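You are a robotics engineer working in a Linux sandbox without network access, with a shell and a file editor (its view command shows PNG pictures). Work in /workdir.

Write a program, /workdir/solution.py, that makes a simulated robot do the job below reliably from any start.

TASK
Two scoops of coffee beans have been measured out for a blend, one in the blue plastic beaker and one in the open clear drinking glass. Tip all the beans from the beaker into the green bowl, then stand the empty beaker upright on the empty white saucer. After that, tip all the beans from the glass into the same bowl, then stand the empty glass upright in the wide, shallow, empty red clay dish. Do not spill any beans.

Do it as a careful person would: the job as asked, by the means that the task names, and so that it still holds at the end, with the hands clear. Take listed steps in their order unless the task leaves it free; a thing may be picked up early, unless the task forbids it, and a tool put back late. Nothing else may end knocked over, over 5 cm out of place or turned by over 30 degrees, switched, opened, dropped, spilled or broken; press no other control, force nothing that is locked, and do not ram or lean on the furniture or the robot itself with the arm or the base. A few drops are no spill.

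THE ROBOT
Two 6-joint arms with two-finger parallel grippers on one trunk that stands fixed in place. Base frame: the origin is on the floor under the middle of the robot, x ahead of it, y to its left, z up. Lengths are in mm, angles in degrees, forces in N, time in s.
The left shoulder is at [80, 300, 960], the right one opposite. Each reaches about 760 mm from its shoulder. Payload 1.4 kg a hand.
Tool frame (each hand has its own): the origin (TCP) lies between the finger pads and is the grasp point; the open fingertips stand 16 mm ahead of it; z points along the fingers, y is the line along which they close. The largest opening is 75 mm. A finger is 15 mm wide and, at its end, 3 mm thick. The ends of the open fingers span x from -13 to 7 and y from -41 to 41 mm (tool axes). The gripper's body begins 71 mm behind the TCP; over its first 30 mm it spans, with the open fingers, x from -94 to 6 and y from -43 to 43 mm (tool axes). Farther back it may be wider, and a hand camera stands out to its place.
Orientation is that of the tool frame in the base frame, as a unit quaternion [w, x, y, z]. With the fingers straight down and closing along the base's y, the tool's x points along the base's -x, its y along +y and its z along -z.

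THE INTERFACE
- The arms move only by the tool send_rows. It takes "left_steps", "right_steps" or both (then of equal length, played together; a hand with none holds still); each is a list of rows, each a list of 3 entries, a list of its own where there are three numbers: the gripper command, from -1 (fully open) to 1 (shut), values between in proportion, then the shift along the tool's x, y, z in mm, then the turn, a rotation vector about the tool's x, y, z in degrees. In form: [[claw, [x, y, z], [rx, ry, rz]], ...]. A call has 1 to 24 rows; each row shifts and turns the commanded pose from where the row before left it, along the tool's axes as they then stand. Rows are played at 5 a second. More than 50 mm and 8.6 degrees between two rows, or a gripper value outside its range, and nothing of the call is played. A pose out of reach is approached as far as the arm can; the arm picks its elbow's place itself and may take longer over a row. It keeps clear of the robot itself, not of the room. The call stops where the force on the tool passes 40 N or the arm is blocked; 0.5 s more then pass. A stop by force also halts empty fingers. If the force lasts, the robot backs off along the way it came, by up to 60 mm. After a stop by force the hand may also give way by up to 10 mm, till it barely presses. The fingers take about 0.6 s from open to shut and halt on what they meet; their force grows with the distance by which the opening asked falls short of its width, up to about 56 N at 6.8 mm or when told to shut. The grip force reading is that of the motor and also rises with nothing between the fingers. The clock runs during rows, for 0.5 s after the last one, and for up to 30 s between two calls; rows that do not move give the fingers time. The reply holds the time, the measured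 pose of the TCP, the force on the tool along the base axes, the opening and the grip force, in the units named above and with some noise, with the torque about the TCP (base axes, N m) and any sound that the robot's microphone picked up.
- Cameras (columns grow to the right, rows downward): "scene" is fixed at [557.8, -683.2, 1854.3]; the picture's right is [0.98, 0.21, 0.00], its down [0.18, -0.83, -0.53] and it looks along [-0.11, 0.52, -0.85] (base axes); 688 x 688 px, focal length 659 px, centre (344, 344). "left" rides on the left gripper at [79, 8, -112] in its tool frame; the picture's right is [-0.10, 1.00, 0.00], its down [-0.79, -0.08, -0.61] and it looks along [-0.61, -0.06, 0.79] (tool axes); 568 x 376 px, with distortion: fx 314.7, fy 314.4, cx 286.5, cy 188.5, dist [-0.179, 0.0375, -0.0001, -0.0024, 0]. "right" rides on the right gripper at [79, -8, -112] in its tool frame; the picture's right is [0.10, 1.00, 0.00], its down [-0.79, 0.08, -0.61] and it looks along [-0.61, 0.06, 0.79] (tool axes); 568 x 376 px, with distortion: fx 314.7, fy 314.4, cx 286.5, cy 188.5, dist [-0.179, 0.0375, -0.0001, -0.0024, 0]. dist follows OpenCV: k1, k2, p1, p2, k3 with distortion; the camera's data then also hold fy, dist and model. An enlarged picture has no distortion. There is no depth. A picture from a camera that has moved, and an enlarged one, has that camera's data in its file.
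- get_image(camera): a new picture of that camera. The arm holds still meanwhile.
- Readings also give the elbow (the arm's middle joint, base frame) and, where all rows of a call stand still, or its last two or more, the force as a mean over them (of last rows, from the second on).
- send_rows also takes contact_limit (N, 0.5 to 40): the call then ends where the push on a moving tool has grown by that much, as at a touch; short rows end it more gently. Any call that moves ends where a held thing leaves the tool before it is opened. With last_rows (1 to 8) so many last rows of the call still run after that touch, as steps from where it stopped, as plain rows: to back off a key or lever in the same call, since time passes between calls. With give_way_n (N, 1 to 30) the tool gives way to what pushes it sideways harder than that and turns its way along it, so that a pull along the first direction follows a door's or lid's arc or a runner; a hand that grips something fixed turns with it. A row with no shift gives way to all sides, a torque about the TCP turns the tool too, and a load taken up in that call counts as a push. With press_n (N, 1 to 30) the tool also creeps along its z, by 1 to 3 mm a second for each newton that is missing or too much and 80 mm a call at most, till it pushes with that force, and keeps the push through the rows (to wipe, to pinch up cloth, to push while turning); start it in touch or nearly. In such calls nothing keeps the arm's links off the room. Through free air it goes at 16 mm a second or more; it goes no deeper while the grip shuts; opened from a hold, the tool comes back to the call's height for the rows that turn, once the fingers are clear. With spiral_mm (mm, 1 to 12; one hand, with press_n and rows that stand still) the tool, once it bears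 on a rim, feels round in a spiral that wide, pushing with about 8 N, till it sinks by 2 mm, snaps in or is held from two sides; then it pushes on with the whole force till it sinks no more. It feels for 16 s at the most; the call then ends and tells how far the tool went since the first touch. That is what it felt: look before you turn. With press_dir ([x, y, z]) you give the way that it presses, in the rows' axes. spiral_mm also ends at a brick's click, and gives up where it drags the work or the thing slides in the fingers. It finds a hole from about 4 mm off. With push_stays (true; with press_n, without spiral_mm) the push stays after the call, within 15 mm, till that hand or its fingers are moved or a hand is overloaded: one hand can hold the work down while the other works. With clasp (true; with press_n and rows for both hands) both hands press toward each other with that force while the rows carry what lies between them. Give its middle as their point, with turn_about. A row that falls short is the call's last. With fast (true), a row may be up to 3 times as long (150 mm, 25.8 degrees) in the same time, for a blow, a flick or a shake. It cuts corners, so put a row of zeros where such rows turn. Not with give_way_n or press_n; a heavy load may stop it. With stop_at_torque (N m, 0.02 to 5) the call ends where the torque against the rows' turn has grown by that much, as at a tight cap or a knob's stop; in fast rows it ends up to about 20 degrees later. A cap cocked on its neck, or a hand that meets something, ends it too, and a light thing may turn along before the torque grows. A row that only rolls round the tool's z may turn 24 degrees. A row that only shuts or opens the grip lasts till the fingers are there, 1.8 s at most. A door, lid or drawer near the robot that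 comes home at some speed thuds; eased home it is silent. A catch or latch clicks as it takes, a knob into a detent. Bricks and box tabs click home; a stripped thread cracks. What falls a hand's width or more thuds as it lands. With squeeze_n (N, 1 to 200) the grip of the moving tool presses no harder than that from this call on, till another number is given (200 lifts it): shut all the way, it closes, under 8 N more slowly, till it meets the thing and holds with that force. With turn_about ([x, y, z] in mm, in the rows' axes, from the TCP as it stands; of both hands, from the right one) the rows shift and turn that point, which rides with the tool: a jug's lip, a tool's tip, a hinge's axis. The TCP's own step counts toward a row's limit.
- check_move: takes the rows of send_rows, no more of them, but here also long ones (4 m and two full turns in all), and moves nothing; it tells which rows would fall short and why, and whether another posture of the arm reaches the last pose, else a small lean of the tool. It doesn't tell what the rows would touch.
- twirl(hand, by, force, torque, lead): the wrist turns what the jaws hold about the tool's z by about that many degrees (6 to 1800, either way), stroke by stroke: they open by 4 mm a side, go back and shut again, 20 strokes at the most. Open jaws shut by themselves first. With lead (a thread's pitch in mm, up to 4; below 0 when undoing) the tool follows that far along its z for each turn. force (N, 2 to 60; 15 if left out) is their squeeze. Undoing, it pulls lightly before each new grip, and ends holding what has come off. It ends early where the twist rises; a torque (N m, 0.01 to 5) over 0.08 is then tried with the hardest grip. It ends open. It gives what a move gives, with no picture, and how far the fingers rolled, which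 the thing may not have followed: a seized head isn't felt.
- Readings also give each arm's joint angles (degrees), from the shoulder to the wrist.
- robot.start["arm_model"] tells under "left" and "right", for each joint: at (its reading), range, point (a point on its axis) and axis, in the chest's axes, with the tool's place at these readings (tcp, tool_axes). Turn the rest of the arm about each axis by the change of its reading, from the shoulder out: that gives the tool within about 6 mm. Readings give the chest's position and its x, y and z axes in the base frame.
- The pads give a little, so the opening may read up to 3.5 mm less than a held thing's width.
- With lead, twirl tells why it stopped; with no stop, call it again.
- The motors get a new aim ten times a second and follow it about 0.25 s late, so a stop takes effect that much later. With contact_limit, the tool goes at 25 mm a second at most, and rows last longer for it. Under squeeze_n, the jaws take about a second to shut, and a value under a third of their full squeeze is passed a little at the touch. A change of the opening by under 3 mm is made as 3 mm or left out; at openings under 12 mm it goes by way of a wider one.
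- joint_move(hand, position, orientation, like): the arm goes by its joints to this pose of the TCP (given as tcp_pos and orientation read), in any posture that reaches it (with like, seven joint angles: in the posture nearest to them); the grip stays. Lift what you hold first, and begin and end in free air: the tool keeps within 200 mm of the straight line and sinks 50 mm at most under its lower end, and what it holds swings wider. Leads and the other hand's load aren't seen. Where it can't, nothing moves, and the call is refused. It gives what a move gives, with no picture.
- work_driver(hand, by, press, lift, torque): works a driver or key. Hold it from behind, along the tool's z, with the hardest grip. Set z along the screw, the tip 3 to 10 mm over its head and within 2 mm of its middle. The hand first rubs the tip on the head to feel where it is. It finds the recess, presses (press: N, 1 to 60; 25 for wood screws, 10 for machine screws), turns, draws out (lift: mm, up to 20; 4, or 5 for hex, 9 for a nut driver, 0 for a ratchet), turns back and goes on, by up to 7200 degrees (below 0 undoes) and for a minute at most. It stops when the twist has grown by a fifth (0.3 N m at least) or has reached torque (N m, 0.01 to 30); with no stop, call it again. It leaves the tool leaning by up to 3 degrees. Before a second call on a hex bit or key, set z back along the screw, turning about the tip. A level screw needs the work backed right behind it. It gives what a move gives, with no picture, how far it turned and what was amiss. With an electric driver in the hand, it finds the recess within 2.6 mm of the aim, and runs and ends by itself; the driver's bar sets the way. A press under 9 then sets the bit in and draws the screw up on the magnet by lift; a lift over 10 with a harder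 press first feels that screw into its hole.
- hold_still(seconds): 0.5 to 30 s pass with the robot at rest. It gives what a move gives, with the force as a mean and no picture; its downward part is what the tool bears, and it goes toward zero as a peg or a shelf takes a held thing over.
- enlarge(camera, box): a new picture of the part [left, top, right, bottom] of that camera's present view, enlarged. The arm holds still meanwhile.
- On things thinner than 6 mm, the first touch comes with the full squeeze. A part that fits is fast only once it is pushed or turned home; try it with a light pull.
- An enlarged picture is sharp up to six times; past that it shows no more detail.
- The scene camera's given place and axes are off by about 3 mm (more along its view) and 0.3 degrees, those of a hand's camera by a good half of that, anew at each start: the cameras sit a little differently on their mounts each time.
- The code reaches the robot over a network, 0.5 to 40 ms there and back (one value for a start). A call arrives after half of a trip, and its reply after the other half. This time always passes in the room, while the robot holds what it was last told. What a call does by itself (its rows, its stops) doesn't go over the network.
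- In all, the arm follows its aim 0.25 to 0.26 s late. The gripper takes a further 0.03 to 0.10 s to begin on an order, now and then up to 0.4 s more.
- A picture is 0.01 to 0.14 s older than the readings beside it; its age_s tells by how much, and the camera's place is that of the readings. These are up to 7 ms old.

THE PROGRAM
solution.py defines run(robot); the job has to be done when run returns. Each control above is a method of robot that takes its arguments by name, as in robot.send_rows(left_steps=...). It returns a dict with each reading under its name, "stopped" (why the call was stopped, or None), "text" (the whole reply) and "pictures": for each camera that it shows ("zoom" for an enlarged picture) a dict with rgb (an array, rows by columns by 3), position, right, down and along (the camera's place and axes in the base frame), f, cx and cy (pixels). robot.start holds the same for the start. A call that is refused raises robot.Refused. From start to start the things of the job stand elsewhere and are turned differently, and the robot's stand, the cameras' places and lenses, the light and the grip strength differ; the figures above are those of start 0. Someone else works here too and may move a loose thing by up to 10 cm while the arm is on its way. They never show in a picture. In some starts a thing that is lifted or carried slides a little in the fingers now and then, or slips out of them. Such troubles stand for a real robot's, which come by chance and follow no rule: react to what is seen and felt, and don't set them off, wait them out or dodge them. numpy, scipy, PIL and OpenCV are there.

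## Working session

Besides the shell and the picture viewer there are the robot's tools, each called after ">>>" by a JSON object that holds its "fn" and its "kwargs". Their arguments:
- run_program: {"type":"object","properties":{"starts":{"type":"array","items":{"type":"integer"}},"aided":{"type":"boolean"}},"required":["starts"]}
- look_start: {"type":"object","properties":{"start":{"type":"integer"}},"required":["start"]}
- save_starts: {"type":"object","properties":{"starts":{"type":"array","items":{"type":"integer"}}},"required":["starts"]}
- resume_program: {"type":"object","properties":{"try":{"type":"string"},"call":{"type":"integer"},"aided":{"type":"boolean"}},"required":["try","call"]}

Start 0 reads:
clock: 0.0
left_tcp_pos: [398.6, 301.0, 889.4]
left_orientation: [0.004, 0.003, 1.0, 0.004]
left_ft_force: [0.2, -0.5, -0.6]
left_torque: [-0.01, 0.03, -0.01]
left_opening: 75.0
left_grip_force: 0.1
left_joint angles: [0.1, 26.4, 0.0, 92.6, 60.6, 90.4, -0.2]
left_elbow: [197.0, 300.2, 1196.0]
right_tcp_pos: [306.2, -300.3, 887.1]
right_orientation: [0.001, 0.0, 1.0, 0.004]
right_ft_force: [-0.2, -0.1, -0.1]
right_torque: [0.03, -0.01, 0.03]
right_opening: 75.0
right_grip_force: 0.0
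right_joint angles: [-0.3, 7.9, 0.0, 117.8, 54.3, 89.6, -0.3]
right_elbow: [115.9, -300.0, 1222.0]
chest position: [0.0, 0.1, 960.2]
chest axes: [[1.0, 0.0, 0.0], [0.0, 1.0, 0.0], [0.0, 0.0, 1.0]]
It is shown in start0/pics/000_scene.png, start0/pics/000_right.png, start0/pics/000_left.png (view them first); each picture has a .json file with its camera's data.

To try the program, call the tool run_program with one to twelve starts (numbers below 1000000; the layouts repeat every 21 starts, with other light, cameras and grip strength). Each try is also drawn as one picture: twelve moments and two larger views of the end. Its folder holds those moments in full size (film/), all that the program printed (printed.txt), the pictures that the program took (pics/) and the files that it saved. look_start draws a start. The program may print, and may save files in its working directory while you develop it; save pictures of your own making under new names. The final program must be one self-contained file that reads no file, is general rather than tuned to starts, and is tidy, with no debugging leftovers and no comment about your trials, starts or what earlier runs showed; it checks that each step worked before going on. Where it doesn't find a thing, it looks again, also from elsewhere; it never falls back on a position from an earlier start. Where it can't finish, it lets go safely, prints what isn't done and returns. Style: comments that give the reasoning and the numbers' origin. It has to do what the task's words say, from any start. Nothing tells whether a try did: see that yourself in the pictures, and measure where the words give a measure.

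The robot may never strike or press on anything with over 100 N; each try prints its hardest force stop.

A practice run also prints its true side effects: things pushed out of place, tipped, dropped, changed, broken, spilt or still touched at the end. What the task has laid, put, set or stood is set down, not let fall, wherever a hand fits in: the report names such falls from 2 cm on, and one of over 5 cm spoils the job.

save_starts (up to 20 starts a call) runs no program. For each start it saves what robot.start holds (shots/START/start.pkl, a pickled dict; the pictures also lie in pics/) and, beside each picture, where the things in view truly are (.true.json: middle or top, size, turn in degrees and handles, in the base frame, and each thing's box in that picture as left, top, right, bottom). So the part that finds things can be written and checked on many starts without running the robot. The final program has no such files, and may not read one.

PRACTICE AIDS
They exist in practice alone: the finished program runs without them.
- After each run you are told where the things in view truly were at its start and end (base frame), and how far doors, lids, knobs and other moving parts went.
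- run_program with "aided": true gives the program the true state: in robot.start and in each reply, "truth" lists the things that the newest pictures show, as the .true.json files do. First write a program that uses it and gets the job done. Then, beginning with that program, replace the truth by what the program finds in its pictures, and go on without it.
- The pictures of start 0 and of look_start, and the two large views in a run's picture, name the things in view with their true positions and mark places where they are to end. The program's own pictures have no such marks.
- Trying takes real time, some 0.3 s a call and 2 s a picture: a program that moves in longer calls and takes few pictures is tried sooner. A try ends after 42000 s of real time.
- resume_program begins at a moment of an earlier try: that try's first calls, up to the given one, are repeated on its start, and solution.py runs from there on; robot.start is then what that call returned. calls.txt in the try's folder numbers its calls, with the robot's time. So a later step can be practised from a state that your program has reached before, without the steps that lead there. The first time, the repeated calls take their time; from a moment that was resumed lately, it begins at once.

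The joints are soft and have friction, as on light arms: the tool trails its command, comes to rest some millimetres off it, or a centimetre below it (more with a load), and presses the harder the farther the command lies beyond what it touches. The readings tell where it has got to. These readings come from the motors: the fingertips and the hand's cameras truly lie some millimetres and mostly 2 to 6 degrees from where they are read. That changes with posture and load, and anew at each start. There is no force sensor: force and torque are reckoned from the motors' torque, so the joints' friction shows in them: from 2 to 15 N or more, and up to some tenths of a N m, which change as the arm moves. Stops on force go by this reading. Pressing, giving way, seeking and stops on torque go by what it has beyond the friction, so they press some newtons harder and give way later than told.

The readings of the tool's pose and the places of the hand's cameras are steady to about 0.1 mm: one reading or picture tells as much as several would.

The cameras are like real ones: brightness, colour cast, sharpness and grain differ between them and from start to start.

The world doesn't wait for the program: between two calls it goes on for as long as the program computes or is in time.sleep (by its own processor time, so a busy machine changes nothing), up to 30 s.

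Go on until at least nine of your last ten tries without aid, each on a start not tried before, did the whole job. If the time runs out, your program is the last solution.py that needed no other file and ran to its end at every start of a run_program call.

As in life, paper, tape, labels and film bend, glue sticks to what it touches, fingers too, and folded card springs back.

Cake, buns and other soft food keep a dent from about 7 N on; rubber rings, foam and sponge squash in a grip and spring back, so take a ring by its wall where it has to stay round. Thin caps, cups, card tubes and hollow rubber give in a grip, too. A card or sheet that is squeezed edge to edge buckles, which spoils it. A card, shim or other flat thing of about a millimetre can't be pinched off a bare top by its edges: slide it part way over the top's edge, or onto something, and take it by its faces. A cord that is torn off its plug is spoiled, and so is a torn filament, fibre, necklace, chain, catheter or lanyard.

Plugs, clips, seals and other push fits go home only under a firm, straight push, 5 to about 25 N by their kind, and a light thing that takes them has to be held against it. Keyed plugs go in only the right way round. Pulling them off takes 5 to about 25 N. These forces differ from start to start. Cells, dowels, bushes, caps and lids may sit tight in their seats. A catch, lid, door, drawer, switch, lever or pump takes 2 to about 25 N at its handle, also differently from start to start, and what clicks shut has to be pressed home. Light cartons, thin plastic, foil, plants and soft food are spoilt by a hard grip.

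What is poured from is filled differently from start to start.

```bash
cd /workdir; ls -laR . | head -50; cat start0/pics/*.json; nproc; free -g; python3 -c "import cv2, scipy, numpy; print(cv2.__version__, scipy.__version__, numpy.__version__)"; pip list 2>/dev/null
```

```text
.:
total 16
drwxr-xr-x  4 agent agent 4096 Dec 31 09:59 .
drwxr-xr-x 22 root  root  4096 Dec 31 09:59 ..
drwxr-xr-x  2 agent agent 4096 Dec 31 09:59 pics
drwxr-xr-x  3 agent agent 4096 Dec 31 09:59 start0

./pics:
total 8
drwxr-xr-x 2 agent agent 4096 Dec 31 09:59 .
drwxr-xr-x 4 agent agent 4096 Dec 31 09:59 ..

./start0:
total 12
drwxr-xr-x 3 agent agent 4096 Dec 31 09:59 .
drwxr-xr-x 4 agent agent 4096 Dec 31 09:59 ..
drwxr-xr-x 2 agent agent 4096 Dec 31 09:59 pics

./start0/pics:
total 1356
drwxr-xr-x 2 agent agent   4096 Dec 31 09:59 .
drwxr-xr-x 3 agent agent   4096 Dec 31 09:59 ..
-rw-r--r-- 1 agent agent    276 Jan  1  1970 000_left.json
-rw-r--r-- 1 agent agent 251526 Jan  1  1970 000_left.png
-rw-r--r-- 1 agent agent    275 Jan  1  1970 000_right.json
-rw-r--r-- 1 agent agent 257509 Jan  1  1970 000_right.png
-rw-r--r-- 1 agent agent    195 Jan  1  1970 000_scene.json
-rw-r--r-- 1 agent agent 852192 Jan  1  1970 000_scene.png
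{"position": [319.4, 308.0, 1000.3], "right": [0.1032, 0.9946, 0.0084], "down": [0.7824, -0.0864, 0.6167], "along": [0.6141, -0.0572, -0.7871], "f": 314.7, "cx": 286.5, "cy": 188.5, "fy": 314.4, "dist": [-0.179, 0.0375, -0.0001, -0.0024, 0], "model": "radial", "age_s": 0.111}{"position": [227.0, -308.8, 998.4], "right": [-0.0969, 0.9952, 0.0078], "down": [0.7866, 0.0717, 0.6134], "along": [0.6099, 0.0655, -0.7897], "f": 314.7, "cx": 286.5, "cy": 188.5, "fy": 314.4, "dist": [-0.179, 0.0375, -0.0001, -0.0024, 0], "model": "radial", "age_s": 0.125}{"position": [557.8, -683.2, 1854.3], "right": [0.9774, 0.2114, 0.0], "down": [0.1797, -0.8307, -0.5269], "along": [-0.1114, 0.515, -0.8499], "f": 659.1, "cx": 344.0, "cy": 344.0, "age_s": 0.131}2
               total        used        free      shared  buff/cache   available
Mem:               3           0           3           0           0           3
Swap:              0           0           0
4.12.0 1.16.1 2.3.5
```

View /workdir/start0/pics/000_scene.png

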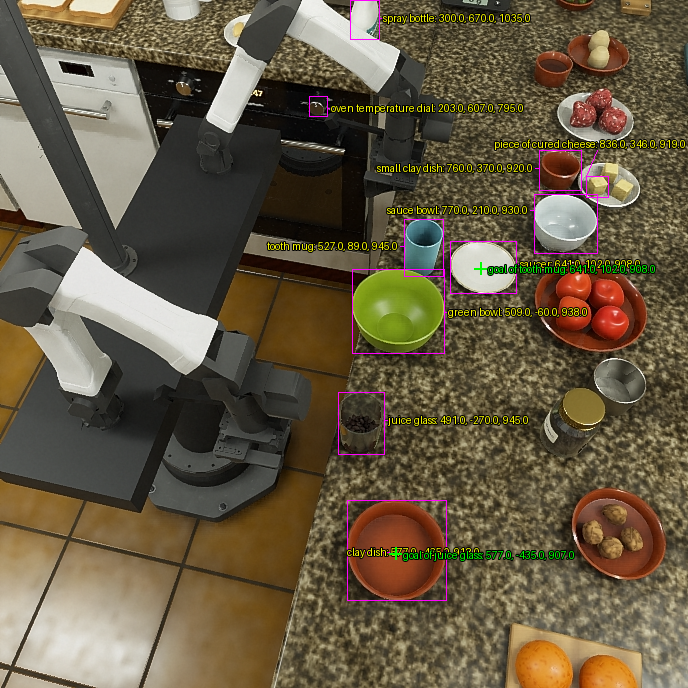

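View /workdir/start0/pics/000_right.png

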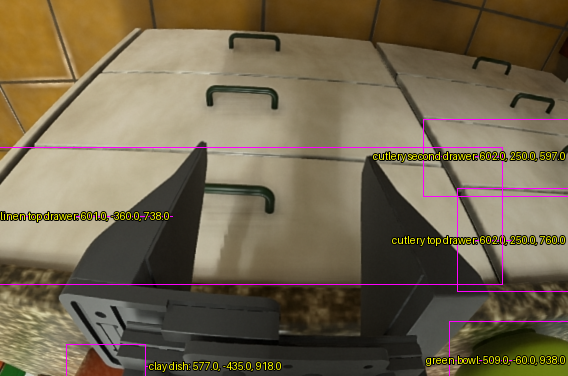

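View /workdir/start0/pics/000_left.png

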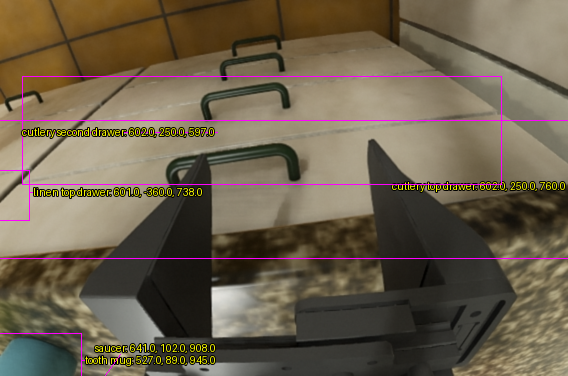

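>>> {"fn": "save_starts", "kwargs": {"starts": [0,1,2,3,4,5,6,7,8,9,10,11,12,13,14,15,16,17,18,19]}}

```text
shots/0: start.pkl, pics/000_scene.true.json, pics/000_right.true.json, pics/000_left.true.json
shots/1: start.pkl, pics/000_scene.true.json, pics/000_right.true.json, pics/000_left.true.json
shots/2: start.pkl, pics/000_scene.true.json, pics/000_right.true.json, pics/000_left.true.json
shots/3: start.pkl, pics/000_scene.true.json, pics/000_right.true.json, pics/000_left.true.json
shots/4: start.pkl, pics/000_scene.true.json, pics/000_right.true.json, pics/000_left.true.json
shots/5: start.pkl, pics/000_scene.true.json, pics/000_right.true.json, pics/000_left.true.json
shots/6: start.pkl, pics/000_scene.true.json, pics/000_right.true.json, pics/000_left.true.json
shots/7: start.pkl, pics/000_scene.true.json, pics/000_right.true.json, pics/000_left.true.json
shots/8: start.pkl, pics/000_scene.true.json, pics/000_right.true.json, pics/000_left.true.json
shots/9: start.pkl, pics/000_scene.true.json, pics/000_right.true.json, pics/000_left.true.json
shots/10: start.pkl, pics/000_scene.true.json, pics/000_right.true.json, pics/000_left.true.json
shots/11: start.pkl, pics/000_scene.true.json, pics/000_right.true.json, pics/000_left.true.json
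shots/12: start.pkl, pics/000_scene.true.json, pics/000_right.true.json, pics/000_left.true.json
shots/13: start.pkl, pics/000_scene.true.json, pics/000_right.true.json, pics/000_left.true.json
shots/14: start.pkl, pics/000_scene.true.json, pics/000_right.true.json, pics/000_left.true.json
shots/15: start.pkl, pics/000_scene.true.json, pics/000_right.true.json, pics/000_left.true.json
shots/16: start.pkl, pics/000_scene.true.json, pics/000_right.true.json, pics/000_left.true.json
shots/17: start.pkl, pics/000_scene.true.json, pics/000_right.true.json, pics/000_left.true.json
shots/18: start.pkl, pics/000_scene.true.json, pics/000_right.true.json, pics/000_left.true.json
shots/19: start.pkl, pics/000_scene.true.json, pics/000_right.true.json, pics/000_left.true.json
```

```bash
cd /workdir; ls -R shots/0; cat shots/0/pics/000_scene.true.json; python3 -c "
import pickle
s=pickle.load(open('shots/0/start.pkl','rb'))
for k,v in s.items():
    if k=='pictures':
        for c,p in v.items(): print(c,{a:(b if a!='rgb' else b.shape) for a,b in p.items()})
    else: print(k,repr(v))
"
```

```text
shots/0:
pics
start.pkl

shots/0/pics:
000_left.json
000_left.png
000_left.true.json
000_right.json
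000_right.png
000_right.true.json
000_scene.json
000_scene.png
000_scene.true.json
{"time_s": 0.0, "things": [{"name": "tooth mug", "centre": [527.0, 89.0, 945.0], "size": [64.0, 62.0, 90.0], "yaw": -78.0, "tilt": 0, "foot_top_z": [900.0, 990.0], "box": [404, 219, 443, 276]}, {"name": "green bowl", "centre": [509.0, -60.0, 938.0], "size": [150.0, 146.0, 76.0], "yaw": -175.0, "tilt": 0, "foot_top_z": [900.0, 976.0], "box": [352, 269, 444, 353]}, {"name": "saucer", "centre": [641.0, 102.0, 908.0], "size": [120.0, 114.0, 16.0], "yaw": -88.0, "tilt": 0, "foot_top_z": [900.0, 916.0], "box": [450, 241, 516, 293]}, {"name": "juice glass", "centre": [491.0, -270.0, 945.0], "size": [68.0, 66.0, 90.0], "yaw": 63.0, "tilt": 0, "foot_top_z": [900.0, 990.0], "box": [338, 392, 384, 454]}, {"name": "clay dish", "centre": [577.0, -435.0, 918.0], "size": [136.0, 136.0, 37.0], "yaw": -98.0, "tilt": 0, "foot_top_z": [900.0, 937.0], "box": [347, 500, 446, 600]}, {"name": "cutlery top drawer", "centre": [602.0, 250.0, 760.0], "handles": [[447.0, 250.0, 778.0]], "moves": "slides", "axis": [-1.0, 0.0, 0.0], "now": 0.0, "shut_open": [0.0, 270.0]}, {"name": "linen top drawer", "centre": [601.0, -360.0, 738.0], "handles": [[447.0, -360.0, 758.0]], "moves": "slides", "axis": [-1.0, 0.0, 0.0], "now": 0.0, "shut_open": [0.0, 270.0]}, {"name": "cutlery second drawer", "centre": [602.0, 250.0, 597.0], "handles": [[447.0, 250.0, 615.0]], "moves": "slides", "axis": [-1.0, 0.0, 0.0], "now": 0.0, "shut_open": [0.0, 270.0]}, {"name": "small clay dish", "centre": [760.0, 370.0, 920.0], "size": [76.0, 76.0, 40.0], "yaw": 90.0, "tilt": 0, "foot_top_z": [900.0, 940.0], "box": [539, 150, 581, 190]}, {"name": "oven temperature dial", "centre": [203.0, 607.0, 795.0], "handles": [[203.0, 604.0, 795.0]], "moves": "turns",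 "axis": [0.0, 1.0, 0.0], "pivot": [203.0, 618.0, 795.0], "now": 0.0, "shut_open": [0.0, 260.0], "box": [309, 96, 327, 116]}, {"name": "sauce bowl", "centre": [770.0, 210.0, 930.0], "size": [112.0, 109.0, 61.0], "yaw": 90.0, "tilt": 0, "foot_top_z": [900.0, 961.0], "box": [534, 194, 597, 253]}, {"name": "spray bottle", "centre": [300.0, 670.0, 1035.0], "size": [111.0, 58.0, 270.0], "yaw": 90.0, "tilt": 0, "foot_top_z": [900.0, 1170.0], "box": [350, 0, 379, 39]}, {"name": "piece of cured cheese", "centre": [836.0, 346.0, 919.0], "size": [28.0, 26.0, 30.0], "yaw": -150.0, "tilt": 0, "foot_top_z": [904.0, 934.0], "box": [586, 176, 608, 197]}]}stopped None
text 'clock: 0.0\nleft_tcp_pos: [398.6, 301.0, 889.4]\nleft_orientation: [0.004, 0.003, 1.0, 0.004]\nleft_ft_force: [0.2, -0.5, -0.6]\nleft_torque: [-0.01, 0.03, -0.01]\nleft_opening: 75.0\nleft_grip_force: 0.1\nleft_joint angles: [0.1, 26.4, 0.0, 92.6, 60.6, 90.4, -0.2]\nleft_elbow: [197.0, 300.2, 1196.0]\nright_tcp_pos: [306.2, -300.3, 887.1]\nright_orientation: [0.001, 0.0, 1.0, 0.004]\nright_ft_force: [-0.2, -0.1, -0.1]\nright_torque: [0.03, -0.01, 0.03]\nright_opening: 75.0\nright_grip_force: 0.0\nright_joint angles: [-0.3, 7.9, 0.0, 117.8, 54.3, 89.6, -0.3]\nright_elbow: [115.9, -300.0, 1222.0]\nchest position: [0.0, 0.1, 960.2]\nchest axes: [[1.0, 0.0, 0.0], [0.0, 1.0, 0.0], [0.0, 0.0, 1.0]]'
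clock 0.0
left_tcp_pos [398.6, 301.0, 889.4]
left_orientation [0.004, 0.003, 1.0, 0.004]
left_ft_force [0.2, -0.5, -0.6]
left_torque [-0.01, 0.03, -0.01]
left_opening 75.0
left_grip_force 0.1
left_joint angles [0.1, 26.4, 0.0, 92.6, 60.6, 90.4, -0.2]
left_elbow [197.0, 300.2, 1196.0]
right_tcp_pos [306.2, -300.3, 887.1]
right_orientation [0.001, 0.0, 1.0, 0.004]
right_ft_force [-0.2, -0.1, -0.1]
right_torque [0.03, -0.01, 0.03]
right_opening 75.0
right_grip_force 0.0
right_joint angles [-0.3, 7.9, 0.0, 117.8, 54.3, 89.6, -0.3]
right_elbow [115.9, -300.0, 1222.0]
chest position [0.0, 0.1, 960.2]
chest axes [[1.0, 0.0, 0.0], [0.0, 1.0, 0.0], [0.0, 0.0, 1.0]]
scene {'position': array([ 557.8, -683.2, 1854.3]), 'right': array([0.9774, 0.2114, 0.    ]), 'down': array([ 0.1797, -0.8307, -0.5269]), 'along': array([-0.1114,  0.515 , -0.8499]), 'f': 659.1, 'cx': 344.0, 'cy': 344.0, 'age_s': 0.131, 'rgb': (688, 688, 3)}
right {'position': array([ 227. , -308.8,  998.4]), 'right': array([-0.0969,  0.9952,  0.0078]), 'down': array([0.7866, 0.0717, 0.6134]), 'along': array([ 0.6099,  0.0655, -0.7897]), 'f': 314.7, 'cx': 286.5, 'cy': 188.5, 'fy': 314.4, 'dist': array([-1.79e-01,  3.75e-02, -1.00e-04, -2.40e-03,  0.00e+00]), 'model': 'radial', 'age_s': 0.125, 'rgb': (376, 568, 3)}
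left {'position': array([ 319.4,  308. , 1000.3]), 'right': array([0.1032, 0.9946, 0.0084]), 'down': array([ 0.7824, -0.0864,  0.6167]), 'along': array([ 0.6141, -0.0572, -0.7871]), 'f': 314.7, 'cx': 286.5, 'cy': 188.5, 'fy': 314.4, 'dist': array([-1.79e-01,  3.75e-02, -1.00e-04, -2.40e-03,  0.00e+00]), 'model': 'radial', 'age_s': 0.111, 'rgb': (376, 568, 3)}
arm_model {'left': {'at': [0.09, 26.42, 0.0, 92.61, 60.56, 90.41, -0.21], 'range': [[-148.0, 173.0], [-88.0, 118.0], [0.0, 0.0], [2.0, 175.0], [-88.0, 88.0], [2.0, 178.0], [-118.0, 118.0]], 'point': [[60.0, 300.0, -40.9], [80.0, 299.9, 0.0], [80.0, 299.9, 0.0], [197.5, 299.8, 236.4], [440.8, 299.4, 170.0], [480.8, 299.4, 96.3], [441.6, 299.7, 60.7]], 'axis': [[0.0, 0.0, -1.0], [0.0015, 1.0, 0.0], [0.0, 0.0, 0.0], [0.0015, 1.0, 0.0], [0.0015, 1.0, 0.0], [1.0, -0.0015, 0.0072], [-0.0072, -0.0072, 0.9999]], 'slides': [False, False, False, False, False, False, False], 'tcp': [398.5, 300.8, -70.6], 'tool_axes': [[-1.0, 0.0052, -0.0071], [0.0051, 1.0, 0.0072], [0.0072, 0.0072, -0.9999]]}, 'right': {'at': [-0.32, 7.85, 0.0, 117.83, 54.25, 89.58, -0.31], 'range': [[-148.0, 173.0], [-88.0, 118.0], [0.0, 0.0], [2.0, 175.0], [-88.0, 88.0], [2.0, 178.0], [-118.0, 118.0]], 'point': [[60.0, -300.0, -40.9], [80.0, -300.1, 0.0], [80.0, -300.1, 0.0], [116.1, -300.3, 261.5], [350.1, -301.6, 167.3], [389.6, -301.9, 93.4], [350.2, -301.4, 58.0]], 'axis': [[0.0, 0.0, 1.0], [0.0057, 1.0, 0.0], [0.0, 0.0, 0.0], [0.0057, 1.0, 0.0], [0.0057, 1.0, 0.0], [-1.0, 0.0057, -0.0011], [0.0011, 0.0073, -1.0]], 'slides': [False, False, False, False, False, False, False], 'tcp': [306.3, -300.4, -73.0], 'tool_axes': [[-1.0, 0.0002, -0.0011], [0.0002, 1.0, 0.0073], [0.0011, 0.0073, -1.0]]}}
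```

>>> {"fn": "save_starts", "kwargs": {"starts": [20,21,22,23,24,25,26,27,28,29,30,31,32,33,34,35,36,37,38,39]}}

```text
shots/20: start.pkl, pics/000_scene.true.json, pics/000_right.true.json, pics/000_left.true.json
shots/21: start.pkl, pics/000_scene.true.json, pics/000_right.true.json, pics/000_left.true.json
shots/22: start.pkl, pics/000_scene.true.json, pics/000_right.true.json, pics/000_left.true.json
shots/23: start.pkl, pics/000_scene.true.json, pics/000_right.true.json, pics/000_left.true.json
shots/24: start.pkl, pics/000_scene.true.json, pics/000_right.true.json, pics/000_left.true.json
shots/25: start.pkl, pics/000_scene.true.json, pics/000_right.true.json, pics/000_left.true.json
shots/26: start.pkl, pics/000_scene.true.json, pics/000_right.true.json, pics/000_left.true.json
shots/27: start.pkl, pics/000_scene.true.json, pics/000_right.true.json, pics/000_left.true.json
shots/28: start.pkl, pics/000_scene.true.json, pics/000_right.true.json, pics/000_left.true.json
shots/29: start.pkl, pics/000_scene.true.json, pics/000_right.true.json, pics/000_left.true.json
shots/30: start.pkl, pics/000_scene.true.json, pics/000_right.true.json, pics/000_left.true.json
shots/31: start.pkl, pics/000_scene.true.json, pics/000_right.true.json, pics/000_left.true.json
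shots/32: start.pkl, pics/000_scene.true.json, pics/000_right.true.json, pics/000_left.true.json
shots/33: start.pkl, pics/000_scene.true.json, pics/000_right.true.json, pics/000_left.true.json
shots/34: start.pkl, pics/000_scene.true.json, pics/000_right.true.json, pics/000_left.true.json
shots/35: start.pkl, pics/000_scene.true.json, pics/000_right.true.json, pics/000_left.true.json
shots/36: start.pkl, pics/000_scene.true.json, pics/000_right.true.json, pics/000_left.true.json
shots/37: start.pkl, pics/000_scene.true.json, pics/000_right.true.json, pics/000_left.true.json
shots/38: start.pkl, pics/000_scene.true.json, pics/000_right.true.json, pics/000_left.true.json
shots/39: start.pkl, pics/000_scene.true.json, pics/000_right.true.json, pics/000_left.true.json
```

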